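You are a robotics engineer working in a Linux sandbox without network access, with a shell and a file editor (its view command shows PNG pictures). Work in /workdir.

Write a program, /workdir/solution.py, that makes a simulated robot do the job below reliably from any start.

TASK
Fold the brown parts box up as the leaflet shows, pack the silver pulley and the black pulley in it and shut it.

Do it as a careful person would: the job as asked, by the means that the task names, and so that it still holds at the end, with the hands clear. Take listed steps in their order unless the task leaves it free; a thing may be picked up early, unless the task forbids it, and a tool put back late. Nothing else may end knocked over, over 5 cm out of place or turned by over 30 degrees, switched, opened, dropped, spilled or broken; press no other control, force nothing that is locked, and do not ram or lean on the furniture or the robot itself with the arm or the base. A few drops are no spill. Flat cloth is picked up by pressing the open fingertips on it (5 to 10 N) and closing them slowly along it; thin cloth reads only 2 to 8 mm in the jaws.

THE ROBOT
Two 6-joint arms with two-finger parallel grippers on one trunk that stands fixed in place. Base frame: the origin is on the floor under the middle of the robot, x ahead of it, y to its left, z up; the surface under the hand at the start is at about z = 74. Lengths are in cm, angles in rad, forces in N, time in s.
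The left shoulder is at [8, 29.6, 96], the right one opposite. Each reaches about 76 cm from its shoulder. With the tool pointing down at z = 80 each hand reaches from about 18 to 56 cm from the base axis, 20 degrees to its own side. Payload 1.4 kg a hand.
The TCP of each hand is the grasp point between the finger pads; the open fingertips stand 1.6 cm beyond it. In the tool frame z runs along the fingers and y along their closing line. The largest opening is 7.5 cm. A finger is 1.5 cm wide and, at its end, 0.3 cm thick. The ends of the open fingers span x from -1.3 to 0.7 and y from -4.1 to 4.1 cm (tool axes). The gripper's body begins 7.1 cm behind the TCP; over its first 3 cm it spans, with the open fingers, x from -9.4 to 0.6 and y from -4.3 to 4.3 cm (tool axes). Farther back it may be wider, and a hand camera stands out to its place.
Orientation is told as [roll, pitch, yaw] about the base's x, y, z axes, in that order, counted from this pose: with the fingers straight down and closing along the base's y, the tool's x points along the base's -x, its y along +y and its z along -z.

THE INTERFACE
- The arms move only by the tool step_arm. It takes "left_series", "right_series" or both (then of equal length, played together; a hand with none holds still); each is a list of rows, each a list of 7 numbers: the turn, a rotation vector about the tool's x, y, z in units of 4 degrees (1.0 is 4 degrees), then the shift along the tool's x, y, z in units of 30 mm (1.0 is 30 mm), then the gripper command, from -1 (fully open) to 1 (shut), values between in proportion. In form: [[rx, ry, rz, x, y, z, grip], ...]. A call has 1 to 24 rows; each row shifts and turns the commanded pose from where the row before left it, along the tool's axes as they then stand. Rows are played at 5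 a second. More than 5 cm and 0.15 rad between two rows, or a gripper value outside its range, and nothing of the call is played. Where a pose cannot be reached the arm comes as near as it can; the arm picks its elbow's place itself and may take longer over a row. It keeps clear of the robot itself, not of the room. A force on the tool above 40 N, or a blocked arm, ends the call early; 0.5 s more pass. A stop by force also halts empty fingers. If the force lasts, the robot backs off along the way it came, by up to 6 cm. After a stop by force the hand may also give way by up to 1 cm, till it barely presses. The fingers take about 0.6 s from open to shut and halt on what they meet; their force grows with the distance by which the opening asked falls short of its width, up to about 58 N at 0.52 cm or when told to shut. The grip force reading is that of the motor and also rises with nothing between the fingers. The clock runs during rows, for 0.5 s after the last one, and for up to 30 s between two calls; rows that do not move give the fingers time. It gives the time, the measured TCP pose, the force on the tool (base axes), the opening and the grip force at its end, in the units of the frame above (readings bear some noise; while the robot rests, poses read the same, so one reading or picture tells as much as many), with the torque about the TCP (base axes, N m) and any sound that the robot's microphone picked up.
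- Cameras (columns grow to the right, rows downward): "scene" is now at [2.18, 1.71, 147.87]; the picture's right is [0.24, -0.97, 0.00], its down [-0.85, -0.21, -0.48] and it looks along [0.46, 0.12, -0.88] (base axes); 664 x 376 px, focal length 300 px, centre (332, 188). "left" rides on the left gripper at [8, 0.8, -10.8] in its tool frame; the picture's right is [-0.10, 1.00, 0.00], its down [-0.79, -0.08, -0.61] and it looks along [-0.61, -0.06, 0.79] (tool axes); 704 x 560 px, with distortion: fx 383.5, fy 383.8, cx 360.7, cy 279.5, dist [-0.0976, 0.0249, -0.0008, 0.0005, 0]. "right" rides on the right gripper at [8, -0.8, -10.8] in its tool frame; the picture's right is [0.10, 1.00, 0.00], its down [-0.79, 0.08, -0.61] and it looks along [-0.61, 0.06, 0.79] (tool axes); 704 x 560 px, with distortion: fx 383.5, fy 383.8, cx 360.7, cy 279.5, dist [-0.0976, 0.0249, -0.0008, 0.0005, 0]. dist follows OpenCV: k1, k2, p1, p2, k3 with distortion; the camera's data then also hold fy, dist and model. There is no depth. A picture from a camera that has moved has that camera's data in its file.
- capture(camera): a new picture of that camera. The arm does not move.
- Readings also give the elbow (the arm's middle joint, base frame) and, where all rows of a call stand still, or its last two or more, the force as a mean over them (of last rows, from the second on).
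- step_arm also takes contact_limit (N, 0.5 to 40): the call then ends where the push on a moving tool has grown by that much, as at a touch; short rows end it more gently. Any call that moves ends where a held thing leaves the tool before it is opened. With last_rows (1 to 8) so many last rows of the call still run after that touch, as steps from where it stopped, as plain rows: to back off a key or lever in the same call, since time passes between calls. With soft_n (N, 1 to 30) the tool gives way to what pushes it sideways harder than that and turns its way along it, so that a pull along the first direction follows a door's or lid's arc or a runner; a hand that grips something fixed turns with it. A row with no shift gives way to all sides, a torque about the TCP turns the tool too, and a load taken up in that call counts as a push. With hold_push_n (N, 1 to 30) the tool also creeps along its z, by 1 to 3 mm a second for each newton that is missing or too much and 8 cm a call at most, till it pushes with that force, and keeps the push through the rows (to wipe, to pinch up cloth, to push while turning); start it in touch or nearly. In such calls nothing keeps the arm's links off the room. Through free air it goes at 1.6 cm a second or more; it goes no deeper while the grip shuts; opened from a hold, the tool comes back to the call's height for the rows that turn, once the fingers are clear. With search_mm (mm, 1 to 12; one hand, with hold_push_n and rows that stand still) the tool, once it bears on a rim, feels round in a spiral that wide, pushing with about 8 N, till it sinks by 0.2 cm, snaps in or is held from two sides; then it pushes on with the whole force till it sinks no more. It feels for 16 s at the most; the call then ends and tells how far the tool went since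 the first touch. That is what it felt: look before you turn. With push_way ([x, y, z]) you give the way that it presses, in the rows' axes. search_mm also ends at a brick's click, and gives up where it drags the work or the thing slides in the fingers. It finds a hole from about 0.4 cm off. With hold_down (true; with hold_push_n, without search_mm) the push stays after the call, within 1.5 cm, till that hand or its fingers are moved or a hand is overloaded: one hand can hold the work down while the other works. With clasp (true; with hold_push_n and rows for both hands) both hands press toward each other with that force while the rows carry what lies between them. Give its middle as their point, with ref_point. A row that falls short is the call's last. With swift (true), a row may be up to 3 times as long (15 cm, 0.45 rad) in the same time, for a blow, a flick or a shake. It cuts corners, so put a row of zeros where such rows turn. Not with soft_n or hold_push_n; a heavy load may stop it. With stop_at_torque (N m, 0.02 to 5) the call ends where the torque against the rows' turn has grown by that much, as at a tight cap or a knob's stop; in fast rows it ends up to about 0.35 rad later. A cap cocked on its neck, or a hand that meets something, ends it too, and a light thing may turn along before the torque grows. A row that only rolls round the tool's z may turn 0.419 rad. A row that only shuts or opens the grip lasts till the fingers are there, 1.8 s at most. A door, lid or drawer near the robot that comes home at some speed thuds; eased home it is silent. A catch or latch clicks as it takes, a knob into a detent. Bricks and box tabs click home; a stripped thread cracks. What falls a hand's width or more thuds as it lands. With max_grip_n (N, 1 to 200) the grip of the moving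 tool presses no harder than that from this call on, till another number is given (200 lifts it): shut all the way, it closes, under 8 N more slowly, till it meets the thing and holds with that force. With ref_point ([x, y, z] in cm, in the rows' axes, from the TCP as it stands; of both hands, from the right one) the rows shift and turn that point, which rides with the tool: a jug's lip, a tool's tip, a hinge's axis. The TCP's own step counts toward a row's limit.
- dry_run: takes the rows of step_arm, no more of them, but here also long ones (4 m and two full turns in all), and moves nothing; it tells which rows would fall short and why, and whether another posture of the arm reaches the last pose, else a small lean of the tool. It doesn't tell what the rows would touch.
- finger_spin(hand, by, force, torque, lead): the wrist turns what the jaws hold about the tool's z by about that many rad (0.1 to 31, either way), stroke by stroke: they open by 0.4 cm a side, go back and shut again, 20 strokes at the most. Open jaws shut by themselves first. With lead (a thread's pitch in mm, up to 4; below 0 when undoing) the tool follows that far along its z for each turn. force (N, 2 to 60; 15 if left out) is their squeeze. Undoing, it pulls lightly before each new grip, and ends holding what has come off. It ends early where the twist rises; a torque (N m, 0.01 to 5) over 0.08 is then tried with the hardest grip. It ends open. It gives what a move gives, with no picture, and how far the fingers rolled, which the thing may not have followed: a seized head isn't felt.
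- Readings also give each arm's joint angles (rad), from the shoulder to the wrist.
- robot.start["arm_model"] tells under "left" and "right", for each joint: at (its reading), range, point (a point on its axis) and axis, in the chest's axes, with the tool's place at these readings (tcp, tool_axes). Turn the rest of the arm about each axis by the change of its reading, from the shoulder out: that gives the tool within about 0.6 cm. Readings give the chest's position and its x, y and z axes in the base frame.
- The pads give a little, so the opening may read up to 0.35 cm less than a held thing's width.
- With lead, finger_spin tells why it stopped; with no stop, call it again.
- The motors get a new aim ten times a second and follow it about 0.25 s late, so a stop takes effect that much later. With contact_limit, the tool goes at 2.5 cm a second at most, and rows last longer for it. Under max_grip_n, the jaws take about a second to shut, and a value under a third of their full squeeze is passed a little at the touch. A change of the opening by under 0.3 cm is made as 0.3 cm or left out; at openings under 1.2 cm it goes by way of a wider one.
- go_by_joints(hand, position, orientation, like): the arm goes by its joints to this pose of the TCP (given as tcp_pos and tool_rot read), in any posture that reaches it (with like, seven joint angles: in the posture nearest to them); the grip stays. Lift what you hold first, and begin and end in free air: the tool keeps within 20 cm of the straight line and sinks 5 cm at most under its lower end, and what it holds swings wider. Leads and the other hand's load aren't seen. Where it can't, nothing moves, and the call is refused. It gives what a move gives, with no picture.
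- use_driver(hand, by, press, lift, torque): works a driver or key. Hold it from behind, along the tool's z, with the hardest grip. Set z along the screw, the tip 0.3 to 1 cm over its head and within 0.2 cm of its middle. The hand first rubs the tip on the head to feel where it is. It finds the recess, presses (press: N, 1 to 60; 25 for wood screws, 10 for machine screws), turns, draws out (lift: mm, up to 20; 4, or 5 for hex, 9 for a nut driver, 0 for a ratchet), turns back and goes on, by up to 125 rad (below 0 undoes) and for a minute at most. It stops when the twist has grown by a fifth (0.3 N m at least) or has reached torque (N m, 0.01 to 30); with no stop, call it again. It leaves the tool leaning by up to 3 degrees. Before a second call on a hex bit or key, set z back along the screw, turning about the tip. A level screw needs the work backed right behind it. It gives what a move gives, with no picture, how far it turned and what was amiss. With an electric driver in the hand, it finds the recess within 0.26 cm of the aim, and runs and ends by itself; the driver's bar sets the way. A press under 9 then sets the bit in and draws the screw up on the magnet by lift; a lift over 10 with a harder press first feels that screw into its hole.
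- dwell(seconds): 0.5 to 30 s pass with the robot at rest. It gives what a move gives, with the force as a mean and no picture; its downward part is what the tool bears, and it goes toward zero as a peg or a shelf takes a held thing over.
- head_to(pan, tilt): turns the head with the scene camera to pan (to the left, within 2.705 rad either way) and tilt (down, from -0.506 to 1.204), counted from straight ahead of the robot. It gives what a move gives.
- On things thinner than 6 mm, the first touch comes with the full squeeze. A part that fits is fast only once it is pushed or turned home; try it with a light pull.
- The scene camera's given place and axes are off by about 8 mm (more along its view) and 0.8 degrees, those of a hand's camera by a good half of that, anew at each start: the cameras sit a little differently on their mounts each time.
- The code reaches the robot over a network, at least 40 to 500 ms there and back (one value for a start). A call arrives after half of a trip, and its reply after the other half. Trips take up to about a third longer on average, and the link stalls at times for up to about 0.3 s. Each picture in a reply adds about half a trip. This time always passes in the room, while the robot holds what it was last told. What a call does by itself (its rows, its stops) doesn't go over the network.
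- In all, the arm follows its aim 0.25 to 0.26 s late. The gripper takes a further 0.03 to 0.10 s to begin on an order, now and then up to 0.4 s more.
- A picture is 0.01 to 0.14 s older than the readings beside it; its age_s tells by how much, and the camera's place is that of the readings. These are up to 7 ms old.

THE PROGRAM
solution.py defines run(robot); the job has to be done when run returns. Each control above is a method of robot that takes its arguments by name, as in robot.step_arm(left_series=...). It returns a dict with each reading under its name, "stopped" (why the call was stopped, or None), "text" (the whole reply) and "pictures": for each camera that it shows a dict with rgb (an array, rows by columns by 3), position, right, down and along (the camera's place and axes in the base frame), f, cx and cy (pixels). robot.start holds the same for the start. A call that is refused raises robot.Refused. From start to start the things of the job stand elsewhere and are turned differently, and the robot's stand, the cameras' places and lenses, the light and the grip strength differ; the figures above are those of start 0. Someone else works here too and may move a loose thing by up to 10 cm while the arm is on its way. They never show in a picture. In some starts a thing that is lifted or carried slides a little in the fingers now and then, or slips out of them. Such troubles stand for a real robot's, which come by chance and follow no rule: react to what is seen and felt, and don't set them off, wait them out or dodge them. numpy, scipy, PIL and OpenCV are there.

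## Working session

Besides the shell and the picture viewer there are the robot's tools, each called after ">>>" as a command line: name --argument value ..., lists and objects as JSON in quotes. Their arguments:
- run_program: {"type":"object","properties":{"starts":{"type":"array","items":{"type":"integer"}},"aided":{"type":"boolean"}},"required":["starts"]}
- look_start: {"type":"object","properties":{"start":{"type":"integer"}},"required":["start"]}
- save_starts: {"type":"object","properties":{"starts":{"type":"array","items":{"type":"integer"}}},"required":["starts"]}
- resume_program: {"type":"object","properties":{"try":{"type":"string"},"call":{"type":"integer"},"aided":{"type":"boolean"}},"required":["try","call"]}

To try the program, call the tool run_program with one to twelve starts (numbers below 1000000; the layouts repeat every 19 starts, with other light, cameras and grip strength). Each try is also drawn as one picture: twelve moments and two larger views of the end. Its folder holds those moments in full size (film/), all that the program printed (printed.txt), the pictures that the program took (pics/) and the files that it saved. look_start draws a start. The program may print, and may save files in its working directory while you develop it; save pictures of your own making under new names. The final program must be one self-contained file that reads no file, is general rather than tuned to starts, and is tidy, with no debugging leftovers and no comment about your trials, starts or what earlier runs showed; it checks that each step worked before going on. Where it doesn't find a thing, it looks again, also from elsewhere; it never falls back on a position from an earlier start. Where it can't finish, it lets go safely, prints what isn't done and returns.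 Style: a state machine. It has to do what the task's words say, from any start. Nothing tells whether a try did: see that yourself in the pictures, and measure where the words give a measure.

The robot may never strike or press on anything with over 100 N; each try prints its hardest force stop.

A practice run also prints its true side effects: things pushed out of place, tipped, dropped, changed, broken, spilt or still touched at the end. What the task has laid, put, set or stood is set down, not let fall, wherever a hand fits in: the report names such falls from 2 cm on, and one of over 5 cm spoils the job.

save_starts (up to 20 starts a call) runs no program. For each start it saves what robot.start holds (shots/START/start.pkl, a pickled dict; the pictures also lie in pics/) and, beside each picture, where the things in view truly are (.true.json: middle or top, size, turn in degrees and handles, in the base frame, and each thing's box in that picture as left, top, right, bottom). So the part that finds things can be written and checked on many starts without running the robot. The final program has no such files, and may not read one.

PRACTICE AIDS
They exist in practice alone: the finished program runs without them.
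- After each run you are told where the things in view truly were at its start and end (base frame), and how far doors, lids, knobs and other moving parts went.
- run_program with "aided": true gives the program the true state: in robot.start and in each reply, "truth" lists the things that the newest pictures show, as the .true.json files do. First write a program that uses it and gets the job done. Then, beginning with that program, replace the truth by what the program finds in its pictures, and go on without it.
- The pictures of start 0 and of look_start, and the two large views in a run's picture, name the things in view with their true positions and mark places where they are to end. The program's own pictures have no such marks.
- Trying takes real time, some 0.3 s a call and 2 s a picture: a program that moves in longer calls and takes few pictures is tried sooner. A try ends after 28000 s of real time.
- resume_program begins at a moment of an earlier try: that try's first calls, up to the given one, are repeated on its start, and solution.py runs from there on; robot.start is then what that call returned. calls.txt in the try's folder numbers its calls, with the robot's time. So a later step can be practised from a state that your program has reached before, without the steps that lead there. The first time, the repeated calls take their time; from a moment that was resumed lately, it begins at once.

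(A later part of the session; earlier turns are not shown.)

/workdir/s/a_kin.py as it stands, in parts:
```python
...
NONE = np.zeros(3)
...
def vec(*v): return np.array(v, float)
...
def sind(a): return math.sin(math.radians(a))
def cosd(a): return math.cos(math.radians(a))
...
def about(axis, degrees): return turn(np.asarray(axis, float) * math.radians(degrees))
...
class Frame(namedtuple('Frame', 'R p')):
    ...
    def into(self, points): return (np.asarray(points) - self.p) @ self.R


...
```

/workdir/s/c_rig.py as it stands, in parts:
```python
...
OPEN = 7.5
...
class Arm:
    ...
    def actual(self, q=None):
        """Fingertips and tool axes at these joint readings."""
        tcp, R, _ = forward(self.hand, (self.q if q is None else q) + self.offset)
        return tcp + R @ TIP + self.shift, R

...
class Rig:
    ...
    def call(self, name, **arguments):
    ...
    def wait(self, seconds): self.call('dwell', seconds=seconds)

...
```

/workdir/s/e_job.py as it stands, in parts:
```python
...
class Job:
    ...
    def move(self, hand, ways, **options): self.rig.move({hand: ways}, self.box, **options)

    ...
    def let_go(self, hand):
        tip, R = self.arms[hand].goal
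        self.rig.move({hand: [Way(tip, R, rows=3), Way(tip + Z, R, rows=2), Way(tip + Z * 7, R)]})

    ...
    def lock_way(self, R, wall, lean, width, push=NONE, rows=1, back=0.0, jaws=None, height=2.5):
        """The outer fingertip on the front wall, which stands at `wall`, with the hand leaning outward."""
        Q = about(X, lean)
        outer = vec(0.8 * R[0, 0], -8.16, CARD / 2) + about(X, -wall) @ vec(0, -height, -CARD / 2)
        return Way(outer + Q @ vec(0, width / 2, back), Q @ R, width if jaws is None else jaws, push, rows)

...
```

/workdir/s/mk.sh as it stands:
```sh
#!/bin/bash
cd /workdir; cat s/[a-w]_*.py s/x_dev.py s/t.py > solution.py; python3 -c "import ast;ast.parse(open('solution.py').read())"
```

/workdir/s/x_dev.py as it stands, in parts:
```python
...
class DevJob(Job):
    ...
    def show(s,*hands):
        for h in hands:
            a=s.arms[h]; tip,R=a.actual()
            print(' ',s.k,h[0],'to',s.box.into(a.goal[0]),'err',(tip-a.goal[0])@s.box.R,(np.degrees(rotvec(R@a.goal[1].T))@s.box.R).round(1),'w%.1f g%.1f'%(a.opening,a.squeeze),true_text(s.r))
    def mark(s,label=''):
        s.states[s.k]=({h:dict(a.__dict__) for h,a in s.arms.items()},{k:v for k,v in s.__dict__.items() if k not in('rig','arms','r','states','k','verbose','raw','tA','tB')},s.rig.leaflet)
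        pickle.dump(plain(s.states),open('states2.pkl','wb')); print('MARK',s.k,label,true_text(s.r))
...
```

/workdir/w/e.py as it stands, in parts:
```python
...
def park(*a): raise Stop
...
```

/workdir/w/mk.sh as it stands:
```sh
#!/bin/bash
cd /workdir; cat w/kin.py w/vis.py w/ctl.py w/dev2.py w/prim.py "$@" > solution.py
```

>>> resume_program --try "053_start6" --call 252 --aided true

```text
start 6: the program ran to its end; ended at 716 s after 11 calls; force stops 0; side effects: pk box is still touched; pk box roll is still touched; pk box inner is still touched; picture: runs/055_start6/film.png
truly, at the start (base frame, cm): brown parts box middle [34.8, 3.3, 74.1], turned -19.0 degrees; silver pulley middle [51.8, -10.0, 75.3], turned 134.0 degrees; brown parts box inside top [34.9, 3.5, 74.3], turned -19.0 degrees; black pulley middle [29.3, -18.9, 75.3], turned 109.0 degrees; brown parts box left back ear middle [27.6, 16.4, 74.1], turned to 0.0 degrees (shut 90.0, open 0.0); brown parts box back wall middle [38.1, 12.9, 74.1], turned to -0.0 degrees (shut 90.0, open 0.0); brown parts box left side middle [24.3, 6.9, 74.1], turned to 0.0 degrees (shut 90.0, open 0.0); brown parts box left lid wing middle [31.7, 25.5, 74.1], turned to 0.0 degrees (shut 90.0, open 0.0); brown parts box lid middle [41.2, 22.0, 74.1], turned to 0.0 degrees (shut 90.0, open 0.0); brown parts box inner wall middle [30.1, -10.5, 74.1], turned to 0.0 degrees (shut 90.0, open 0.0); brown parts box right back ear middle [48.6, 9.3, 74.1], turned to 0.0 degrees (shut 90.0, open 0.0); brown parts box left front ear middle [21.0, -2.8, 74.1], turned to 0.0 degrees (shut 90.0, open 0.0); brown parts box wall top middle [30.8, -8.4, 74.1], turned to 0.0 degrees (shut 90.0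, open 0.0); brown parts box front wall middle [31.6, -6.3, 74.1], turned to -0.0 degrees (shut 90.0, open 0.0); brown parts box right side middle [45.3, -0.3, 74.1], turned to 0.0 degrees (shut 90.0, open 0.0); brown parts box right lid wing middle [50.9, 19.0, 74.1], turned to 0.0 degrees (shut 90.0, open 0.0)
truly, at the end (base frame, cm): brown parts box middle [40.1, 9.2, 74.1], turned -3.0 degrees; silver pulley middle [51.8, -10.0, 75.3], turned 134.0 degrees; brown parts box inside top [40.1, 9.3, 74.3], turned -3.0 degrees; black pulley middle [29.3, -18.9, 75.3], turned 109.0 degrees; brown parts box inner wall middle [39.8, 3.4, 78.4], turned to 88.7 degrees (shut 90.0, open 0.0); brown parts box wall top middle [39.7, 1.4, 78.4], turned to 6.0 degrees (shut 90.0, open 0.0); brown parts box back wall middle [40.7, 19.3, 74.1], turned to 0.0 degrees (shut 90.0, open 0.0); brown parts box front wall middle [39.7, 1.2, 76.1], turned to 94.7 degrees (shut 90.0, open 0.0); brown parts box left front ear middle [32.4, 2.6, 76.5], turned to 110.7 degrees (shut 90.0, open 0.0); brown parts box left back ear middle [33.2, 17.8, 76.5], turned to 80.3 degrees (shut 90.0, open 0.0); brown parts box right back ear middle [48.0, 16.8, 76.5], turned to 83.3 degrees (shut 90.0, open 0.0); brown parts box right front ear middle [47.1, 1.8, 76.6], turned to 110.1 degrees (shut 90.0, open 0.0); brown parts box left side middle [30.6, 9.7, 76.1], turned to 77.2 degrees (shut 90.0, open 0.0); brown parts box right side middle [49.7, 8.6, 76.1], turned to 77.0 degrees (shut 90.0, open 0.0); brown parts box lid middle [41.2, 28.9, 74.1], turned to -0.0 degrees (shut 90.0, open 0.0); brown parts box left lid wing middle [31.1, 29.7, 74.2], turned to 0.0 degrees (shut 90.0, open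 0.0)
truly, parts that move: brown parts box left back ear turns from 90 (shut) to 0 (open) degrees: 0 at the start, 0 to 80.3 on the way, 80.3 at the end; brown parts box back wall turns from 90 (shut) to 0 (open) degrees: -0 at the start, -0 to 0.2 on the way, 0 at the end; brown parts box left side turns from 90 (shut) to 0 (open) degrees: 0 at the start, 0 to 77.2 on the way, 77.2 at the end; brown parts box left lid wing turns from 90 (shut) to 0 (open) degrees: 0 at the start, 0 to 0 on the way, 0 at the end; brown parts box lid turns from 90 (shut) to 0 (open) degrees: 0 at the start, 0 to 0 on the way, -0 at the end; brown parts box inner wall turns from 90 (shut) to 0 (open) degrees: 0 at the start, 0 to 88.7 on the way, 88.7 at the end; brown parts box right back ear turns from 90 (shut) to 0 (open) degrees: 0 at the start, 0 to 83.3 on the way, 83.3 at the end; brown parts box left front ear turns from 90 (shut) to 0 (open) degrees: 0 at the start, 0 to 110.7 on the way, 110.7 at the end
  253 r to [-0.8  -5.35  5.26] err [-0.07  0.4  -0.19] [ 0.1 -0.6  0.1] w7.5 g0.5 LS=75 RS=72 LFE=92 RFE=91 LBE=80 RBE=83 FW=91 IW=80 B(40.1,8.7,74.2,-4.0,0)
  254 r to [-0.8  -6.81  4.12] err [0.01 1.02 0.26] [ 0.9 -0.9  0.7] w4.4 g3.4 LS=74 RS=72 LFE=106 RFE=103 LBE=80 RBE=83 FW=94 IW=80 B(40.1,9.0,74.2,-3.0,0)
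  255 r to [-0.8  -6.88  3.67] err [-0.03  0.89  0.23] [ 2.1 -0.6  0.6] w3.4 g1.2 LS=74 RS=72 LFE=110 RFE=106 LBE=80 RBE=83 FW=95 WT=3 IW=82 B(40.1,9.1,74.1,-3.0,0)
  256 r to [-0.8  -6.93  3.1 ] err [-0.01  0.91  0.77] [2.8 0.2 0.5] w3.0 g6.5 LS=74 RS=73 LFE=109 RFE=106 LBE=80 RBE=83 FW=95 WT=3 IW=84 B(40.1,9.1,74.1,-3.0,0)
  257 r to [-0.8  -7.07  2.62] err [0.04 1.16 1.34] [4.  0.5 0.4] w2.7 g12.6 LS=74 RS=74 LFE=110 RFE=107 LBE=80 RBE=83 FW=95 WT=4 IW=85 B(40.1,9.1,74.1,-3.0,0)
  258 r to [-0.8  -7.26  2.15] err [0.09 1.42 1.93] [4.3 0.5 0.2] w2.6 g22.4 LS=75 RS=75 LFE=110 RFE=108 LBE=80 RBE=83 FW=95 WT=5 IW=86 B(40.1,9.1,74.1,-3.0,0)
  259 r to [-0.8  -7.51  1.89] err [0.15 1.67 2.22] [5.  0.5 0.1] w2.6 g22.2 LS=76 RS=75 LFE=110 RFE=109 LBE=80 RBE=83 FW=95 WT=6 IW=86 B(40.1,9.2,74.1,-3.0,0)
  260 r to [-0.8  -7.71  1.69] err [0.17 1.86 2.47] [5.3 0.4 0.1] w2.5 g21.9 LS=76 RS=76 LFE=111 RFE=110 LBE=80 RBE=83 FW=95 WT=6 IW=87 B(40.1,9.2,74.1,-3.0,0)
  261 r to [-0.8  -7.81  1.6 ] err [0.16 1.9  2.56] [ 5.   0.1 -0. ] w2.4 g22.5 LS=76 RS=76 LFE=111 RFE=110 LBE=80 RBE=83 FW=95 WT=6 IW=88 B(40.1,9.2,74.1,-3.0,0)
  262 r to [-0.8  -7.81  1.6 ] err [0.2  1.82 2.58] [ 4.8  0.  -0. ] w2.2 g21.7 LS=77 RS=77 LFE=111 RFE=110 LBE=80 RBE=83 FW=95 WT=6 IW=89 B(40.1,9.2,74.1,-3.0,0)
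MARK 262 squeezed LS=77 RS=77 LFE=111 RFE=110 LBE=80 RBE=83 FW=95 WT=6 IW=89 B(40.1,9.2,74.1,-3.0,0)
```

```bash
cd /workdir; cat > s/t.py <<'E'
def run(robot):
    j=DevJob(robot,'053',247)
    hand,R,holder=j.lock_state; j.verbose=True
    w0=j.angles['front wall']
    L=lambda *a,**k: j.lock_way(R,*a,**k)
    def n(a,f): return about(X,-a)@Z*f
    j.move(hand,[L(w0-14,45,OPEN,rows=6,height=3.2)]+[L(a,45,OPEN,n(a,4.5*(a-w0)/(90-w0)),1,height=3.4) for a in np.linspace(w0,90,10)],max_grip_n=200)
    j.move(hand,[L(90,45,3.5,Y*4.5,8,height=3.5),L(90,45,3.5,Y*4.5,2,height=3.5)]); j.mark('upright')
    for lean,w,h,fi,down in ((32,3.4,2.9,4,6),(18,3.0,2.5,4,13),(8,2.6,2.3,4,15),(0,2.2,2.0,5,15),(-4,1.7,1.8,6,15),(-6,1.2,1.6,8,13),(-6,0,1.5,10,12),(-6,0,1.5,10,12)):
        j.move(hand,[L(90,lean,max(w,1.0),Y*fi-Z*down,4,jaws=w,height=h)],max_grip_n=25)
    j.mark('squeezed'); j.rig.call('capture',camera=hand)
E
sh s/mk.sh
```

```text
(no output)
```

>>> resume_program --try "053_start6" --call 247 --aided true

```text
start 6: the program ran to its end; ended at 709 s after 11 calls; force stops 0; side effects: pk box is still touched; pk box inner is still touched; picture: runs/056_start6/film.png
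truly, at the start (base frame, cm): brown parts box middle [34.8, 3.3, 74.1], turned -19.0 degrees; silver pulley middle [51.8, -10.0, 75.3], turned 134.0 degrees; brown parts box inside top [34.9, 3.5, 74.3], turned -19.0 degrees; black pulley middle [29.3, -18.9, 75.3], turned 109.0 degrees; brown parts box left back ear middle [27.6, 16.4, 74.1], turned to 0.0 degrees (shut 90.0, open 0.0); brown parts box back wall middle [38.1, 12.9, 74.1], turned to -0.0 degrees (shut 90.0, open 0.0); brown parts box left side middle [24.3, 6.9, 74.1], turned to 0.0 degrees (shut 90.0, open 0.0); brown parts box left lid wing middle [31.7, 25.5, 74.1], turned to 0.0 degrees (shut 90.0, open 0.0); brown parts box lid middle [41.2, 22.0, 74.1], turned to 0.0 degrees (shut 90.0, open 0.0); brown parts box inner wall middle [30.1, -10.5, 74.1], turned to 0.0 degrees (shut 90.0, open 0.0); brown parts box right back ear middle [48.6, 9.3, 74.1], turned to 0.0 degrees (shut 90.0, open 0.0); brown parts box left front ear middle [21.0, -2.8, 74.1], turned to 0.0 degrees (shut 90.0, open 0.0); brown parts box wall top middle [30.8, -8.4, 74.1], turned to 0.0 degrees (shut 90.0, open 0.0); brown parts box front wall middle [31.6, -6.3, 74.1], turned to -0.0 degrees (shut 90.0, open 0.0); brown parts box right side middle [45.3, -0.3, 74.1], turned to 0.0 degrees (shut 90.0, open 0.0); brown parts box right lid wing middle [50.9, 19.0, 74.1], turned to 0.0 degrees (shut 90.0, open 0.0)
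truly, at the end (base frame, cm): brown parts box middle [40.1, 8.7, 74.1], turned -4.0 degrees; silver pulley middle [51.8, -10.0, 75.3], turned 134.0 degrees; brown parts box inside top [40.1, 8.9, 74.3], turned -4.0 degrees; black pulley middle [29.3, -18.9, 75.3], turned 109.0 degrees; brown parts box wall top middle [39.6, 1.0, 78.4], turned to 7.3 degrees (shut 90.0, open 0.0); brown parts box inner wall middle [39.7, 3.0, 78.5], turned to 83.7 degrees (shut 90.0, open 0.0); brown parts box back wall middle [40.8, 18.8, 74.1], turned to 0.0 degrees (shut 90.0, open 0.0); brown parts box front wall middle [39.6, 0.7, 76.1], turned to 95.5 degrees (shut 90.0, open 0.0); brown parts box left back ear middle [33.1, 17.4, 76.6], turned to 80.3 degrees (shut 90.0, open 0.0); brown parts box left front ear middle [32.2, 2.3, 76.6], turned to 113.1 degrees (shut 90.0, open 0.0); brown parts box right back ear middle [48.1, 16.3, 76.6], turned to 83.3 degrees (shut 90.0, open 0.0); brown parts box right front ear middle [47.1, 1.3, 76.6], turned to 112.9 degrees (shut 90.0, open 0.0); brown parts box left side middle [30.5, 9.3, 76.1], turned to 75.4 degrees (shut 90.0, open 0.0); brown parts box right side middle [49.7, 8.0, 76.1], turned to 75.4 degrees (shut 90.0, open 0.0); brown parts box lid middle [41.4, 28.4, 74.1], turned to -0.0 degrees (shut 90.0, open 0.0); brown parts box left lid wing middle [31.3, 29.3, 74.2], turned to 0.0 degrees (shut 90.0, open 0.0)
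truly, parts that move: brown parts box left back ear turns from 90 (shut) to 0 (open) degrees: 0 at the start, 0 to 80.3 on the way, 80.3 at the end; brown parts box back wall turns from 90 (shut) to 0 (open) degrees: -0 at the start, -0 to -0 on the way, 0 at the end; brown parts box left side turns from 90 (shut) to 0 (open) degrees: 0 at the start, 0 to 75.5 on the way, 75.4 at the end; brown parts box left lid wing turns from 90 (shut) to 0 (open) degrees: 0 at the start, 0 to 0 on the way, 0 at the end; brown parts box lid turns from 90 (shut) to 0 (open) degrees: 0 at the start, 0 to 0 on the way, -0 at the end; brown parts box inner wall turns from 90 (shut) to 0 (open) degrees: 0 at the start, 0 to 85.5 on the way, 83.7 at the end; brown parts box right back ear turns from 90 (shut) to 0 (open) degrees: 0 at the start, 0 to 83.3 on the way, 83.3 at the end; brown parts box left front ear turns from 90 (shut) to 0 (open) degrees: 0 at the start, 0 to 113.1 on the way, 113.1 at the end
  248 r to [-0.8  -5.66  6.2 ] err [ 0.06 -0.09 -0.08] [-0.4 -0.5 -0.4] w7.5 g0.0 LS=75 RS=72 LFE=88 RFE=88 LBE=80 RBE=83 FW=85 IW=81 B(40.1,8.6,74.1,-4.0,0)
  249 r to [-0.8  -7.07  4.89] err [0.09 0.49 0.56] [ 0.4 -0.2 -0. ] w3.5 g0.8 LS=74 RS=72 LFE=105 RFE=103 LBE=80 RBE=83 FW=94 IW=80 B(40.1,8.7,74.1,-4.0,0)
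MARK 249 upright LS=74 RS=72 LFE=105 RFE=103 LBE=80 RBE=83 FW=94 IW=80 B(40.1,8.7,74.1,-4.0,0)
  250 r to [-0.8  -6.87  3.95] err [0.11 0.39 0.87] [ 1.1 -0.1 -0.1] w3.5 g0.0 LS=74 RS=72 LFE=103 RFE=101 LBE=80 RBE=83 FW=94 IW=80 B(40.1,8.7,74.1,-4.0,0)
  251 r to [-0.8  -6.88  3.11] err [0.13 0.38 1.04] [ 1.3 -0.3 -0.1] w3.1 g0.1 LS=74 RS=72 LFE=106 RFE=103 LBE=80 RBE=83 FW=94 IW=81 B(40.1,8.7,74.1,-4.0,0)
  252 r to [-0.8  -7.02  2.63] err [0.19 0.51 1.36] [ 2.5  0.7 -0.1] w2.8 g14.2 LS=74 RS=73 LFE=109 RFE=106 LBE=80 RBE=83 FW=95 WT=3 IW=85 B(40.1,8.7,74.1,-4.0,0)
  253 r to [-0.8  -7.21  2.15] err [0.26 0.8  1.9 ] [ 3.2  0.5 -0.2] w2.7 g20.2 LS=74 RS=74 LFE=109 RFE=108 LBE=80 RBE=83 FW=95 WT=4 IW=86 B(40.1,8.7,74.1,-4.0,0)
  254 r to [-0.8  -7.46  1.89] err [0.26 1.11 2.19] [ 3.9  0.6 -0.3] w2.6 g20.9 LS=75 RS=75 LFE=110 RFE=108 LBE=80 RBE=83 FW=95 WT=6 IW=85 B(40.1,8.7,74.1,-4.0,0)
  255 r to [-0.8  -7.71  1.69] err [0.29 1.24 2.58] [ 3.4 -0.3  0. ] w1.8 g9.8 LS=76 RS=75 LFE=111 RFE=109 LBE=80 RBE=83 FW=95 WT=8 IW=84 B(40.1,8.7,74.1,-4.0,0)
  256 r to [-0.8  -7.81  1.6 ] err [0.28 0.96 2.84] [ 2.5 -0.5  0. ] w0.0 g45.2 LS=75 RS=75 LFE=113 RFE=113 LBE=80 RBE=83 FW=96 WT=7 IW=84 B(40.1,8.7,74.1,-4.0,0)
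  257 r to [-0.8  -7.81  1.6 ] err [0.29 0.96 2.84] [ 2.5 -0.5  0. ] w0.0 g45.1 LS=75 RS=75 LFE=113 RFE=113 LBE=80 RBE=83 FW=96 WT=7 IW=84 B(40.1,8.7,74.1,-4.0,0)
MARK 257 squeezed LS=75 RS=75 LFE=113 RFE=113 LBE=80 RBE=83 FW=96 WT=7 IW=84 B(40.1,8.7,74.1,-4.0,0)
```

```bash
cd /workdir; cat > s/t.py <<'E'
def run(robot):
    j=DevJob(robot,'053',247)
    hand,R,holder=j.lock_state; j.verbose=True
    w0=j.angles['front wall']
    L=lambda *a,**k: j.lock_way(R,*a,**k)
    def n(a,f): return about(X,-a)@Z*f
    j.move(hand,[L(w0-14,48,OPEN,rows=6,height=3.2)]+[L(a,48,OPEN,n(a,3.5*(a-w0)/(78-w0)),1,height=3.3) for a in np.linspace(w0,78,10)],max_grip_n=200)
    j.move(hand,[L(78,48,3.3,NONE,8,height=3.3),L(78,48,3.3,NONE,2,height=3.3)]); j.mark('upright')
    for wall,lean,w,h,fi,down in ((80,38,3.3,2.9,1,4),(85,22,3.0,2.5,1,11),(90,8,2.6,2.3,2,14),(90,0,2.2,2.0,3,15),(90,-4,1.7,1.8,5,15),(90,-6,1.2,1.6,8,13),(90,-6,0,1.5,10,12),(90,-6,0,1.5,10,12)):
        j.move(hand,[L(wall,lean,max(w,1.0),Y*fi-Z*down,4,jaws=w,height=h)],max_grip_n=25)
    j.mark('squeezed'); j.rig.call('capture',camera=hand)
E
sh s/mk.sh
```

```text
(no output)
```

>>> resume_program --try "053_start6" --call 247 --aided true

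```text
start 6: the program ran to its end; ended at 708 s after 11 calls; force stops 0; side effects: pk box is still touched; pk box roll is still touched; pk box inner is still touched; picture: runs/057_start6/film.png
truly, at the start (base frame, cm): brown parts box middle [34.8, 3.3, 74.1], turned -19.0 degrees; silver pulley middle [51.8, -10.0, 75.3], turned 134.0 degrees; brown parts box inside top [34.9, 3.5, 74.3], turned -19.0 degrees; black pulley middle [29.3, -18.9, 75.3], turned 109.0 degrees; brown parts box left back ear middle [27.6, 16.4, 74.1], turned to 0.0 degrees (shut 90.0, open 0.0); brown parts box back wall middle [38.1, 12.9, 74.1], turned to -0.0 degrees (shut 90.0, open 0.0); brown parts box left side middle [24.3, 6.9, 74.1], turned to 0.0 degrees (shut 90.0, open 0.0); brown parts box left lid wing middle [31.7, 25.5, 74.1], turned to 0.0 degrees (shut 90.0, open 0.0); brown parts box lid middle [41.2, 22.0, 74.1], turned to 0.0 degrees (shut 90.0, open 0.0); brown parts box inner wall middle [30.1, -10.5, 74.1], turned to 0.0 degrees (shut 90.0, open 0.0); brown parts box right back ear middle [48.6, 9.3, 74.1], turned to 0.0 degrees (shut 90.0, open 0.0); brown parts box left front ear middle [21.0, -2.8, 74.1], turned to 0.0 degrees (shut 90.0, open 0.0); brown parts box wall top middle [30.8, -8.4, 74.1], turned to 0.0 degrees (shut 90.0, open 0.0); brown parts box front wall middle [31.6, -6.3, 74.1], turned to -0.0 degrees (shut 90.0, open 0.0); brown parts box right side middle [45.3, -0.3, 74.1], turned to 0.0 degrees (shut 90.0, open 0.0); brown parts box right lid wing middle [50.9, 19.0, 74.1], turned to 0.0 degrees (shut 90.0, open 0.0)
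truly, at the end (base frame, cm): brown parts box middle [40.1, 8.7, 74.1], turned -4.0 degrees; silver pulley middle [51.8, -10.0, 75.3], turned 134.0 degrees; brown parts box inside top [40.1, 8.8, 74.3], turned -4.0 degrees; black pulley middle [29.3, -18.9, 75.3], turned 109.0 degrees; brown parts box inner wall middle [39.7, 2.6, 78.2], turned to 97.9 degrees (shut 90.0, open 0.0); brown parts box wall top middle [39.5, 0.7, 78.4], turned to 5.5 degrees (shut 90.0, open 0.0); brown parts box front wall middle [39.5, 0.6, 76.1], turned to 92.2 degrees (shut 90.0, open 0.0); brown parts box back wall middle [40.8, 18.8, 74.1], turned to 0.0 degrees (shut 90.0, open 0.0); brown parts box left front ear middle [32.4, 1.7, 76.5], turned to 98.0 degrees (shut 90.0, open 0.0); brown parts box left back ear middle [33.2, 17.3, 76.5], turned to 80.3 degrees (shut 90.0, open 0.0); brown parts box right back ear middle [47.8, 16.2, 76.3], turned to 83.3 degrees (shut 90.0, open 0.0); brown parts box right front ear middle [46.8, 1.4, 76.3], turned to 115.4 degrees (shut 90.0, open 0.0); brown parts box left side middle [30.5, 9.3, 76.1], turned to 78.0 degrees (shut 90.0, open 0.0); brown parts box right side middle [49.4, 8.0, 76.1], turned to 83.1 degrees (shut 90.0, open 0.0); brown parts box lid middle [41.4, 28.3, 74.2], turned to -0.0 degrees (shut 90.0, open 0.0); brown parts box left lid wing middle [31.3, 29.3, 74.2], turned to 0.0 degrees (shut 90.0, open 0.0)
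truly, parts that move: brown parts box left back ear turns from 90 (shut) to 0 (open) degrees: 0 at the start, 0 to 80.3 on the way, 80.3 at the end; brown parts box back wall turns from 90 (shut) to 0 (open) degrees: -0 at the start, -0 to -0 on the way, 0 at the end; brown parts box left side turns from 90 (shut) to 0 (open) degrees: 0 at the start, 0 to 78 on the way, 78 at the end; brown parts box left lid wing turns from 90 (shut) to 0 (open) degrees: 0 at the start, 0 to 0 on the way, 0 at the end; brown parts box lid turns from 90 (shut) to 0 (open) degrees: 0 at the start, 0 to 0 on the way, -0 at the end; brown parts box inner wall turns from 90 (shut) to 0 (open) degrees: 0 at the start, 0 to 97.9 on the way, 97.9 at the end; brown parts box right back ear turns from 90 (shut) to 0 (open) degrees: 0 at the start, 0 to 83.3 on the way, 83.3 at the end; brown parts box left front ear turns from 90 (shut) to 0 (open) degrees: 0 at the start, 0 to 98.5 on the way, 98 at the end
  248 r to [-0.8  -6.48  6.13] err [ 0.04 -0.16 -0.15] [-0.3 -0.  -0.3] w7.5 g0.0 LS=75 RS=72 LFE=83 RFE=82 LBE=80 RBE=83 FW=70 IW=81 B(40.1,8.6,74.1,-4.0,0)
  249 r to [-0.8  -7.89  4.57] err [ 0.05 -0.14  0.1 ] [-0.6  0.3 -0.7] w3.3 g0.5 LS=75 RS=72 LFE=84 RFE=84 LBE=80 RBE=83 FW=74 IW=81 B(40.1,8.6,74.1,-4.0,0)
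MARK 249 upright LS=75 RS=72 LFE=84 RFE=84 LBE=80 RBE=83 FW=74 IW=81 B(40.1,8.6,74.1,-4.0,0)
  250 r to [-0.8  -7.51  4.  ] err [ 0.04 -0.19 -0.04] [ 0.4  0.1 -0.5] w3.4 g0.6 LS=75 RS=72 LFE=85 RFE=90 LBE=80 RBE=83 FW=77 WT=3 IW=94 B(40.1,8.6,74.1,-4.0,0)
  251 r to [-0.8  -7.14  3.19] err [0.1  0.18 0.39] [ 1.1 -0.1 -0. ] w3.2 g8.4 LS=75 RS=75 LFE=90 RFE=111 LBE=80 RBE=83 FW=91 IW=94 B(40.1,8.6,74.1,-4.0,0)
  252 r to [-0.8  -7.02  2.63] err [0.17 0.19 1.18] [1.7 0.5 0.1] w2.8 g14.6 LS=75 RS=77 LFE=96 RFE=113 LBE=80 RBE=83 FW=92 IW=95 B(40.1,8.6,74.1,-4.0,0)
  253 r to [-0.8  -7.21  2.15] err [0.23 0.53 1.65] [ 2.7  0.5 -0.1] w2.8 g21.3 LS=76 RS=78 LFE=98 RFE=116 LBE=80 RBE=83 FW=93 WT=5 IW=92 B(40.1,8.6,74.1,-4.0,0)
  254 r to [-0.8  -7.46  1.89] err [0.24 0.86 1.95] [ 3.3  0.7 -0.1] w2.8 g20.1 LS=77 RS=80 LFE=98 RFE=116 LBE=80 RBE=83 FW=93 WT=6 IW=93 B(40.1,8.6,74.1,-4.0,0)
  255 r to [-0.8  -7.71  1.69] err [0.26 1.25 2.21] [ 4.3  0.4 -0.2] w2.8 g22.4 LS=77 RS=81 LFE=98 RFE=116 LBE=80 RBE=83 FW=92 WT=6 IW=95 B(40.1,8.6,74.1,-4.0,0)
  256 r to [-0.8  -7.81  1.6 ] err [0.31 1.31 2.34] [ 3.9  0.2 -0.2] w2.6 g20.3 LS=78 RS=82 LFE=98 RFE=116 LBE=80 RBE=83 FW=92 WT=6 IW=97 B(40.1,8.6,74.1,-4.0,0)
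  257 r to [-0.8  -7.81  1.6 ] err [0.29 1.25 2.33] [ 3.6  0.1 -0.2] w2.5 g20.9 LS=78 RS=83 LFE=98 RFE=116 LBE=80 RBE=83 FW=92 WT=6 IW=98 B(40.1,8.6,74.1,-4.0,0)
MARK 257 squeezed LS=78 RS=83 LFE=98 RFE=116 LBE=80 RBE=83 FW=92 WT=6 IW=98 B(40.1,8.6,74.1,-4.0,0)
```

```bash
cd /workdir; cat > s/t.py <<'E'
def run(robot):
    j=DevJob(robot,'057',257)
    hand,R,holder=j.lock_state
    for i in range(8):
        j.rig.wait(5); j.rig.call('capture',camera='scene'); j.show(hand)
    j.mark('end')
E
sh s/mk.sh
```

```text
(no output)
```

>>> resume_program --try "057_start6" --call 257 --aided true

```text
start 6: the program ran to its end; ended at 755 s after 16 calls; force stops 0; side effects: pk box is still touched; pk box roll is still touched; pk box inner is still touched; picture: runs/058_start6/film.png
truly, at the start (base frame, cm): brown parts box middle [34.8, 3.3, 74.1], turned -19.0 degrees; silver pulley middle [51.8, -10.0, 75.3], turned 134.0 degrees; brown parts box inside top [34.9, 3.5, 74.3], turned -19.0 degrees; black pulley middle [29.3, -18.9, 75.3], turned 109.0 degrees; brown parts box left back ear middle [27.6, 16.4, 74.1], turned to 0.0 degrees (shut 90.0, open 0.0); brown parts box back wall middle [38.1, 12.9, 74.1], turned to -0.0 degrees (shut 90.0, open 0.0); brown parts box left side middle [24.3, 6.9, 74.1], turned to 0.0 degrees (shut 90.0, open 0.0); brown parts box left lid wing middle [31.7, 25.5, 74.1], turned to 0.0 degrees (shut 90.0, open 0.0); brown parts box lid middle [41.2, 22.0, 74.1], turned to 0.0 degrees (shut 90.0, open 0.0); brown parts box inner wall middle [30.1, -10.5, 74.1], turned to 0.0 degrees (shut 90.0, open 0.0); brown parts box right back ear middle [48.6, 9.3, 74.1], turned to 0.0 degrees (shut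 90.0, open 0.0); brown parts box left front ear middle [21.0, -2.8, 74.1], turned to 0.0 degrees (shut 90.0, open 0.0); brown parts box wall top middle [30.8, -8.4, 74.1], turned to 0.0 degrees (shut 90.0, open 0.0); brown parts box front wall middle [31.6, -6.3, 74.1], turned to -0.0 degrees (shut 90.0, open 0.0); brown parts box right side middle [45.3, -0.3, 74.1], turned to 0.0 degrees (shut 90.0, open 0.0); brown parts box right lid wing middle [50.9, 19.0, 74.1], turned to 0.0 degrees (shut 90.0, open 0.0)
truly, at the end (base frame, cm): brown parts box middle [40.1, 8.8, 74.1], turned -4.0 degrees; silver pulley middle [51.8, -10.0, 75.3], turned 134.0 degrees; brown parts box inside top [40.1, 9.0, 74.3], turned -4.0 degrees; black pulley middle [29.3, -18.9, 75.3], turned 109.0 degrees; brown parts box wall top middle [39.5, 0.8, 78.4], turned to 7.2 degrees (shut 90.0, open 0.0); brown parts box inner wall middle [39.6, 2.1, 77.3], turned to 128.3 degrees (shut 90.0, open 0.0); brown parts box front wall middle [39.5, 0.7, 76.1], turned to 90.8 degrees (shut 90.0, open 0.0); brown parts box back wall middle [40.7, 18.9, 74.1], turned to 0.0 degrees (shut 90.0, open 0.0); brown parts box left back ear middle [33.5, 17.5, 76.3], turned to 80.3 degrees (shut 90.0, open 0.0); brown parts box left front ear middle [32.6, 1.5, 76.3], turned to 90.2 degrees (shut 90.0, open 0.0); brown parts box right back ear middle [47.7, 16.4, 76.3], turned to 83.3 degrees (shut 90.0, open 0.0); brown parts box right front ear middle [46.5, 0.6, 76.3], turned to 90.9 degrees (shut 90.0, open 0.0); brown parts box left side middle [30.7, 9.4, 76.1], turned to 84.1 degrees (shut 90.0, open 0.0); brown parts box right side middle [49.4, 8.2, 76.1], turned to 85.0 degrees (shut 90.0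, open 0.0); brown parts box lid middle [41.4, 28.5, 74.1], turned to -0.0 degrees (shut 90.0, open 0.0); brown parts box left lid wing middle [31.2, 29.4, 74.2], turned to 0.0 degrees (shut 90.0, open 0.0)
truly, parts that move: brown parts box left back ear turns from 90 (shut) to 0 (open) degrees: 0 at the start, 0 to 80.3 on the way, 80.3 at the end; brown parts box back wall turns from 90 (shut) to 0 (open) degrees: -0 at the start, -0 to -0 on the way, 0 at the end; brown parts box left side turns from 90 (shut) to 0 (open) degrees: 0 at the start, 0 to 84.1 on the way, 84.1 at the end; brown parts box left lid wing turns from 90 (shut) to 0 (open) degrees: 0 at the start, 0 to 0 on the way, 0 at the end; brown parts box lid turns from 90 (shut) to 0 (open) degrees: 0 at the start, 0 to 0 on the way, -0 at the end; brown parts box inner wall turns from 90 (shut) to 0 (open) degrees: 0 at the start, 0 to 128.3 on the way, 128.3 at the end; brown parts box right back ear turns from 90 (shut) to 0 (open) degrees: 0 at the start, 0 to 83.3 on the way, 83.3 at the end; brown parts box left front ear turns from 90 (shut) to 0 (open) degrees: 0 at the start, 0 to 98.5 on the way, 90.2 at the end
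  259 r to [-0.8  -7.81  1.6 ] err [0.29 1.   2.31] [ 2.9 -0.  -0.2] w2.1 g20.1 LS=79 RS=85 LFE=97 RFE=114 LBE=80 RBE=83 FW=92 WT=6 IW=102 B(40.1,8.7,74.1,-4.0,0)
  261 r to [-0.8  -7.81  1.6 ] err [0.31 0.83 2.33] [ 2.5 -0.2 -0.3] w1.7 g20.8 LS=80 RS=87 LFE=96 RFE=111 LBE=80 RBE=83 FW=92 WT=6 IW=106 B(40.1,8.7,74.1,-4.0,0)
  263 r to [-0.8  -7.81  1.6 ] err [0.3  0.47 2.31] [ 1.5 -0.1 -0.2] w1.0 g22.2 LS=82 RS=88 LFE=91 RFE=95 LBE=80 RBE=83 FW=91 WT=7 IW=120 B(40.1,8.7,74.1,-4.0,0)
  265 r to [-0.8  -7.81  1.6 ] err [0.3  0.46 2.32] [ 1.4 -0.1 -0.2] w0.9 g21.4 LS=82 RS=87 LFE=91 RFE=95 LBE=80 RBE=83 FW=91 WT=7 IW=122 B(40.1,8.7,74.1,-4.0,0)
  267 r to [-0.8  -7.81  1.6 ] err [0.3  0.45 2.32] [ 1.4 -0.1 -0.2] w0.9 g21.7 LS=83 RS=86 LFE=91 RFE=93 LBE=80 RBE=83 FW=91 WT=7 IW=124 B(40.1,8.8,74.1,-4.0,0)
  269 r to [-0.8  -7.81  1.6 ] err [0.3  0.45 2.32] [ 1.4 -0.1 -0.2] w0.9 g20.5 LS=83 RS=85 LFE=91 RFE=92 LBE=80 RBE=83 FW=91 WT=7 IW=124 B(40.1,8.8,74.1,-4.0,0)
  271 r to [-0.8  -7.81  1.6 ] err [0.3  0.44 2.32] [ 1.4 -0.1 -0.2] w0.8 g20.6 LS=84 RS=85 LFE=90 RFE=92 LBE=80 RBE=83 FW=91 WT=7 IW=127 B(40.1,8.8,74.1,-4.0,0)
  273 r to [-0.8  -7.81  1.6 ] err [0.3  0.44 2.32] [ 1.4 -0.1 -0.2] w0.8 g21.5 LS=84 RS=85 LFE=90 RFE=91 LBE=80 RBE=83 FW=91 WT=7 IW=128 B(40.1,8.8,74.1,-4.0,0)
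MARK 273 end LS=84 RS=85 LFE=90 RFE=91 LBE=80 RBE=83 FW=91 WT=7 IW=128 B(40.1,8.8,74.1,-4.0,0)
```

```bash
cd /workdir; cat > s/t.py <<'E'
def run(robot):
    j=DevJob(robot,'053',247)
    hand,R,holder=j.lock_state; j.verbose=True; arm=j.arms[hand]
    w0=j.angles['front wall']
    L=lambda *a,**k: j.lock_way(R,*a,**k)
    def n(a,f): return about(X,-a)@Z*f
    j.move(hand,[L(w0-14,45,OPEN,rows=6,height=3.2)]+[L(a,45,OPEN,n(a,4*(a-w0)/(90-w0)),1,height=3.3) for a in np.linspace(w0,90,10)],max_grip_n=200)
    j.move(hand,[L(90,45,OPEN,NONE,1,height=3.3),L(90,45,3.5,NONE,8,height=3.3),L(90,45,3.5,NONE,2,height=3.3)]); j.mark('upright')
    def way(hem,push,rows):
        inner=vec(0.1,4.73)+2.9*vec(sind(hem),cosd(hem))+0.15*vec(-cosd(hem),sind(hem))
        h=max(1.6,2.8-(hem-95)/75); span=inner-vec(-0.15,h+0.15)
        return L(90,math.degrees(math.atan2(span[1],span[0])),float(np.linalg.norm(span)),push,rows,height=h)
    j.move(hand,[way(90,Y*2-Z*3,4),way(100,Y*1-Z*12,4)],max_grip_n=25)
    hem=0
    for i in range(25):
        tip,Ra=arm.actual(); inner=max((j.box.into(tip+s*Ra[:,1]*arm.opening/2) for s in (-1,1)),key=lambda p:p[1])
        hem=180-math.degrees(math.atan2(inner[1]+8.06,4.73-inner[2]))
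        print('hem %.0f'%hem,inner)
        if hem>150: break
        j.move(hand,[way(hem+10,Y*2-Z*20,3),way(hem+10,Y*2-Z*20,4)])
    j.mark('rolled')
    for lean,w,h,fi,down in ((0,1.3,1.6,6,12),(-4,0,1.5,9,10),(-4,0,1.5,9,10),(-4,0,1.5,9,10)):
        j.move(hand,[L(90,lean,max(w,1.0),Y*fi-Z*down,5,jaws=w,height=h)])
    j.mark('squeezed'); j.rig.call('capture',camera=hand)
E
sh s/mk.sh
```

```text
(no output)
```

>>> resume_program --try "053_start6" --call 247 --aided true

```text
start 6: the program ran to its end; ended at 725 s after 18 calls; force stops 0; side effects: pk box is still touched; pk box front is still touched; pk box inner is still touched; picture: runs/059_start6/film.png
truly, at the start (base frame, cm): brown parts box middle [34.8, 3.3, 74.1], turned -19.0 degrees; silver pulley middle [51.8, -10.0, 75.3], turned 134.0 degrees; brown parts box inside top [34.9, 3.5, 74.3], turned -19.0 degrees; black pulley middle [29.3, -18.9, 75.3], turned 109.0 degrees; brown parts box left back ear middle [27.6, 16.4, 74.1], turned to 0.0 degrees (shut 90.0, open 0.0); brown parts box back wall middle [38.1, 12.9, 74.1], turned to -0.0 degrees (shut 90.0, open 0.0); brown parts box left side middle [24.3, 6.9, 74.1], turned to 0.0 degrees (shut 90.0, open 0.0); brown parts box left lid wing middle [31.7, 25.5, 74.1], turned to 0.0 degrees (shut 90.0, open 0.0); brown parts box lid middle [41.2, 22.0, 74.1], turned to 0.0 degrees (shut 90.0, open 0.0); brown parts box inner wall middle [30.1, -10.5, 74.1], turned to 0.0 degrees (shut 90.0, open 0.0); brown parts box right back ear middle [48.6, 9.3, 74.1], turned to 0.0 degrees (shut 90.0, open 0.0); brown parts box left front ear middle [21.0, -2.8, 74.1], turned to 0.0 degrees (shut 90.0, open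 0.0); brown parts box wall top middle [30.8, -8.4, 74.1], turned to 0.0 degrees (shut 90.0, open 0.0); brown parts box front wall middle [31.6, -6.3, 74.1], turned to -0.0 degrees (shut 90.0, open 0.0); brown parts box right side middle [45.3, -0.3, 74.1], turned to 0.0 degrees (shut 90.0, open 0.0); brown parts box right lid wing middle [50.9, 19.0, 74.1], turned to 0.0 degrees (shut 90.0, open 0.0)
truly, at the end (base frame, cm): brown parts box middle [40.3, 10.8, 74.2], turned -3.0 degrees; silver pulley middle [51.8, -10.0, 75.3], turned 134.0 degrees; brown parts box inside top [40.3, 11.0, 74.3], turned -3.0 degrees; black pulley middle [29.3, -18.9, 75.3], turned 109.0 degrees; brown parts box front wall middle [39.9, 2.7, 76.1], turned to 90.7 degrees (shut 90.0, open 0.0); brown parts box inner wall middle [40.0, 3.3, 76.5], turned to 120.9 degrees (shut 90.0, open 0.0); brown parts box wall top middle [40.0, 3.0, 78.2], turned to 58.3 degrees (shut 90.0, open 0.0); brown parts box left front ear middle [33.1, 3.3, 76.2], turned to 89.9 degrees (shut 90.0, open 0.0); brown parts box back wall middle [40.8, 20.9, 74.2], turned to -0.0 degrees (shut 90.0, open 0.0); brown parts box left back ear middle [33.6, 19.3, 76.2], turned to 80.3 degrees (shut 90.0, open 0.0); brown parts box right front ear middle [46.8, 2.7, 76.2], turned to 89.9 degrees (shut 90.0, open 0.0); brown parts box right back ear middle [47.7, 18.6, 76.2], turned to 83.3 degrees (shut 90.0, open 0.0); brown parts box left side middle [31.1, 11.2, 76.1], turned to 87.0 degrees (shut 90.0, open 0.0); brown parts box right side middle [49.5, 10.4, 76.1], turned to 87.0 degrees (shut 90.0, open 0.0); brown parts box lid middle [41.2, 30.5, 74.2], turned to 0.0 degrees (shut 90.0, open 0.0); brown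 parts box left lid wing middle [31.0, 31.2, 74.2], turned to 0.0 degrees (shut 90.0, open 0.0)
truly, parts that move: brown parts box left back ear turns from 90 (shut) to 0 (open) degrees: 0 at the start, 0 to 80.3 on the way, 80.3 at the end; brown parts box back wall turns from 90 (shut) to 0 (open) degrees: -0 at the start, -0 to -0 on the way, -0 at the end; brown parts box left side turns from 90 (shut) to 0 (open) degrees: 0 at the start, 0 to 87 on the way, 87 at the end; brown parts box left lid wing turns from 90 (shut) to 0 (open) degrees: 0 at the start, 0 to 0 on the way, 0 at the end; brown parts box lid turns from 90 (shut) to 0 (open) degrees: 0 at the start, 0 to 0 on the way, 0 at the end; brown parts box inner wall turns from 90 (shut) to 0 (open) degrees: 0 at the start, 0 to 124.8 on the way, 120.9 at the end; brown parts box right back ear turns from 90 (shut) to 0 (open) degrees: 0 at the start, 0 to 83.3 on the way, 83.3 at the end; brown parts box left front ear turns from 90 (shut) to 0 (open) degrees: 0 at the start, 0 to 103 on the way, 89.9 at the end
.2 g12.6 LS=77 RS=78 LFE=102 RFE=106 LBE=80 RBE=83 FW=93 IW=98 B(40.1,8.6,74.1,-4.0,0)
hem 109 [-0.85 -5.21  3.74]
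  254 r to [-0.8  -6.88  3.04] err [-0.03  0.08  0.12] [ 0.7  0.2 -0.1] w3.2 g9.4 LS=78 RS=79 LFE=101 RFE=105 LBE=80 RBE=83 FW=92 WT=2 IW=99 B(40.1,8.6,74.1,-4.0,0)
hem 112 [-0.82 -5.28  3.62]
  255 r to [-0.8  -6.91  2.96] err [-0.02  0.05  0.11] [ 1. -0. -0.] w3.1 g11.3 LS=79 RS=80 LFE=99 RFE=104 LBE=80 RBE=83 FW=92 IW=104 B(40.1,8.6,74.1,-4.0,0)
hem 115 [-0.81 -5.38  3.5 ]
  256 r to [-0.8  -6.95  2.88] err [0.   0.03 0.07] [ 0.8 -0.1 -0.1] w3.0 g7.9 LS=80 RS=82 LFE=98 RFE=102 LBE=80 RBE=83 FW=92 WT=2 IW=106 B(40.1,8.6,74.1,-4.0,0)
hem 118 [-0.79 -5.45  3.32]
   NOTE 257 stopped in row 5 (right hand): the held thing left the tool; the commanded pose is now the measured one
  257 r to [-0.8  -7.    2.77] err [-0.07  0.08 -0.51] [ 0.6  0.4 -0.4] w2.8 g4.3 LS=83 RS=83 LFE=90 RFE=90 LBE=80 RBE=83 FW=90 WT=12 IW=122 B(40.1,8.7,74.1,-4.0,0)
   NOTE 258 stopped in row 1 (right hand): the held thing left the tool; the commanded pose is now the measured one
  258 r to [-0.8  -7.    2.77] err [-0.01 -0.02 -0.56] [-0.  -0.1 -0.4] w2.6 g6.4 LS=83 RS=83 LFE=90 RFE=90 LBE=80 RBE=83 FW=90 WT=14 IW=123 B(40.1,8.7,74.2,-4.0,0)
  259 r to [-0.8  -7.    2.77] err [-0.15 -0.2  -1.38] [-1.2 -0.5  0.1] w2.6 g4.9 LS=84 RS=84 LFE=90 RFE=90 LBE=80 RBE=83 FW=90 WT=19 IW=125 B(40.1,8.7,74.1,-4.0,0)
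hem 146 [-0.95 -5.95  1.63]
  260 r to [-0.8  -7.52  2.14] err [-0.1  -0.1  -1.79] [-0.6 -0.2 -0.1] w1.7 g7.7 LS=86 RS=86 LFE=90 RFE=90 LBE=80 RBE=83 FW=90 WT=42 IW=124 B(40.1,8.6,74.2,-4.0,0)
hem 164 [-0.9  -6.78  0.35]
MARK 260 rolled LS=86 RS=86 LFE=90 RFE=90 LBE=80 RBE=83 FW=90 WT=42 IW=124 B(40.1,8.6,74.2,-4.0,0)
  261 r to [-0.8  -7.66  1.75] err [-0.05  0.59 -1.57] [ 0.8 -0.4 -0.1] w1.5 g13.7 LS=86 RS=86 LFE=90 RFE=90 LBE=80 RBE=83 FW=91 WT=44 IW=123 B(40.1,9.0,74.2,-3.0,0)
  262 r to [-0.8  -7.81  1.62] err [ 0.16  1.9  -1.34] [ 4.4 -0.9  0.3] w1.2 g21.2 LS=86 RS=86 LFE=90 RFE=90 LBE=80 RBE=83 FW=91 WT=50 IW=123 B(40.3,10.3,74.1,-3.0,0)
  263 r to [-0.8  -7.81  1.62] err [ 0.2   2.15 -1.36] [ 4.4 -0.9  0.4] w0.9 g20.7 LS=87 RS=87 LFE=90 RFE=90 LBE=80 RBE=83 FW=91 WT=57 IW=122 B(40.3,10.7,74.1,-3.0,0)
  264 r to [-0.8  -7.81  1.62] err [ 0.19  2.26 -1.34] [ 4.4 -0.7  0.5] w0.9 g21.4 LS=87 RS=87 LFE=90 RFE=90 LBE=80 RBE=83 FW=91 WT=58 IW=121 B(40.3,10.8,74.2,-3.0,0)
MARK 264 squeezed LS=87 RS=87 LFE=90 RFE=90 LBE=80 RBE=83 FW=91 WT=58 IW=121 B(40.3,10.8,74.2,-3.0,0)
```

```bash
cd /workdir; cat runs/059_start6/printed.txt | sed 's/LBE=80 RBE=83 //; s/ B(.*//' | cut -c1-230 | head -50
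```

```text
  248 r to [-0.8  -5.66  6.1 ] err [-0.   -0.28 -0.17] [-0.6 -0.3 -0.4] w7.5 g0.0 LS=75 RS=72 LFE=87 RFE=86 FW=81 IW=81
  249 r to [-0.8  -7.07  4.69] err [-0.04 -0.45 -0.14] [-1.4  0.5 -0.6] w3.5 g0.7 LS=75 RS=72 LFE=86 RFE=86 FW=79 IW=82
MARK 249 upright LS=75 RS=72 LFE=86 RFE=86 FW=79 IW=82
  250 r to [-0.8  -6.74  3.63] err [ 0.01 -0.07 -0.04] [ 0.1 -0.3  0.2] w3.6 g2.8 LS=75 RS=74 LFE=91 RFE=103 FW=91 WT=2 IW=90
hem 97 [-0.8  -5.21  4.36]
  251 r to [-0.8  -6.78  3.39] err [-0.1   0.05 -0.12] [0.5 0.3 0.1] w3.5 g11.3 LS=75 RS=76 LFE=103 RFE=107 FW=93 IW=92
hem 105 [-0.9  -5.13  3.93]
  252 r to [-0.8  -6.84  3.15] err [-0.07  0.14  0.12] [1.2 0.5 0.1] w3.4 g11.7 LS=76 RS=77 LFE=103 RFE=107 FW=93 WT=2 IW=94
hem 107 [-0.87 -5.12  3.83]
  253 r to [-0.8  -6.86  3.1 ] err [-0.05  0.1   0.14] [ 0.9  0.3 -0. ] w3.2 g12.6 LS=77 RS=78 LFE=102 RFE=106 FW=93 IW=98
hem 109 [-0.85 -5.21  3.74]
  254 r to [-0.8  -6.88  3.04] err [-0.03  0.08  0.12] [ 0.7  0.2 -0.1] w3.2 g9.4 LS=78 RS=79 LFE=101 RFE=105 FW=92 WT=2 IW=99
hem 112 [-0.82 -5.28  3.62]
  255 r to [-0.8  -6.91  2.96] err [-0.02  0.05  0.11] [ 1. -0. -0.] w3.1 g11.3 LS=79 RS=80 LFE=99 RFE=104 FW=92 IW=104
hem 115 [-0.81 -5.38  3.5 ]
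  256 r to [-0.8  -6.95  2.88] err [0.   0.03 0.07] [ 0.8 -0.1 -0.1] w3.0 g7.9 LS=80 RS=82 LFE=98 RFE=102 FW=92 WT=2 IW=106
hem 118 [-0.79 -5.45  3.32]
   NOTE 257 stopped in row 5 (right hand): the held thing left the tool; the commanded pose is now the measured one
  257 r to [-0.8  -7.    2.77] err [-0.07  0.08 -0.51] [ 0.6  0.4 -0.4] w2.8 g4.3 LS=83 RS=83 LFE=90 RFE=90 FW=90 WT=12 IW=122
   NOTE 258 stopped in row 1 (right hand): the held thing left the tool; the commanded pose is now the measured one
  258 r to [-0.8  -7.    2.77] err [-0.01 -0.02 -0.56] [-0.  -0.1 -0.4] w2.6 g6.4 LS=83 RS=83 LFE=90 RFE=90 FW=90 WT=14 IW=123
  259 r to [-0.8  -7.    2.77] err [-0.15 -0.2  -1.38] [-1.2 -0.5  0.1] w2.6 g4.9 LS=84 RS=84 LFE=90 RFE=90 FW=90 WT=19 IW=125
hem 146 [-0.95 -5.95  1.63]
  260 r to [-0.8  -7.52  2.14] err [-0.1  -0.1  -1.79] [-0.6 -0.2 -0.1] w1.7 g7.7 LS=86 RS=86 LFE=90 RFE=90 FW=90 WT=42 IW=124
hem 164 [-0.9  -6.78  0.35]
MARK 260 rolled LS=86 RS=86 LFE=90 RFE=90 FW=90 WT=42 IW=124
  261 r to [-0.8  -7.66  1.75] err [-0.05  0.59 -1.57] [ 0.8 -0.4 -0.1] w1.5 g13.7 LS=86 RS=86 LFE=90 RFE=90 FW=91 WT=44 IW=123
  262 r to [-0.8  -7.81  1.62] err [ 0.16  1.9  -1.34] [ 4.4 -0.9  0.3] w1.2 g21.2 LS=86 RS=86 LFE=90 RFE=90 FW=91 WT=50 IW=123
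  263 r to [-0.8  -7.81  1.62] err [ 0.2   2.15 -1.36] [ 4.4 -0.9  0.4] w0.9 g20.7 LS=87 RS=87 LFE=90 RFE=90 FW=91 WT=57 IW=122
  264 r to [-0.8  -7.81  1.62] err [ 0.19  2.26 -1.34] [ 4.4 -0.7  0.5] w0.9 g21.4 LS=87 RS=87 LFE=90 RFE=90 FW=91 WT=58 IW=121
MARK 264 squeezed LS=87 RS=87 LFE=90 RFE=90 FW=91 WT=58 IW=121
```

```bash
cd /workdir; cat > s/t.py <<'E'
def run(robot):
    j=DevJob(robot,'059',260)
    hand,R,holder=j.lock_state; j.verbose=True; arm=j.arms[hand]
    L=lambda *a,**k: j.lock_way(R,*a,**k)
    j.move(hand,[L(90,3,1.7,Y*2,5,height=1.5),L(90,3,1.7,Y*2,2,height=1.5)])
    j.move(hand,[L(90,3,1.0,Y*2,5,jaws=0,height=1.5),L(90,3,1.0,Y*2-Z*3,5,jaws=0,height=1.5)],max_grip_n=25)
    j.let_go(holder); j.verbose=False; j.rig.park(holder); j.verbose=True; j.mark('alone')
    for lean in (-4,-9,-14,-19,-24):
        Q=about(X,lean); w=L(90,0,1.0,-Z*7,5,jaws=0,height=1.5); piv=vec(w.tip[0],-8.0,2.5)
        j.move(hand,[w._replace(tip=piv+Q@(w.tip-piv),R=Q@w.R)])
    j.rig.wait(5); j.rig.call('capture',camera='scene'); j.show(hand)
    j.mark('squeezed'); j.rig.call('capture',camera=hand)
E
sh s/mk.sh
```

```text
(no output)
```

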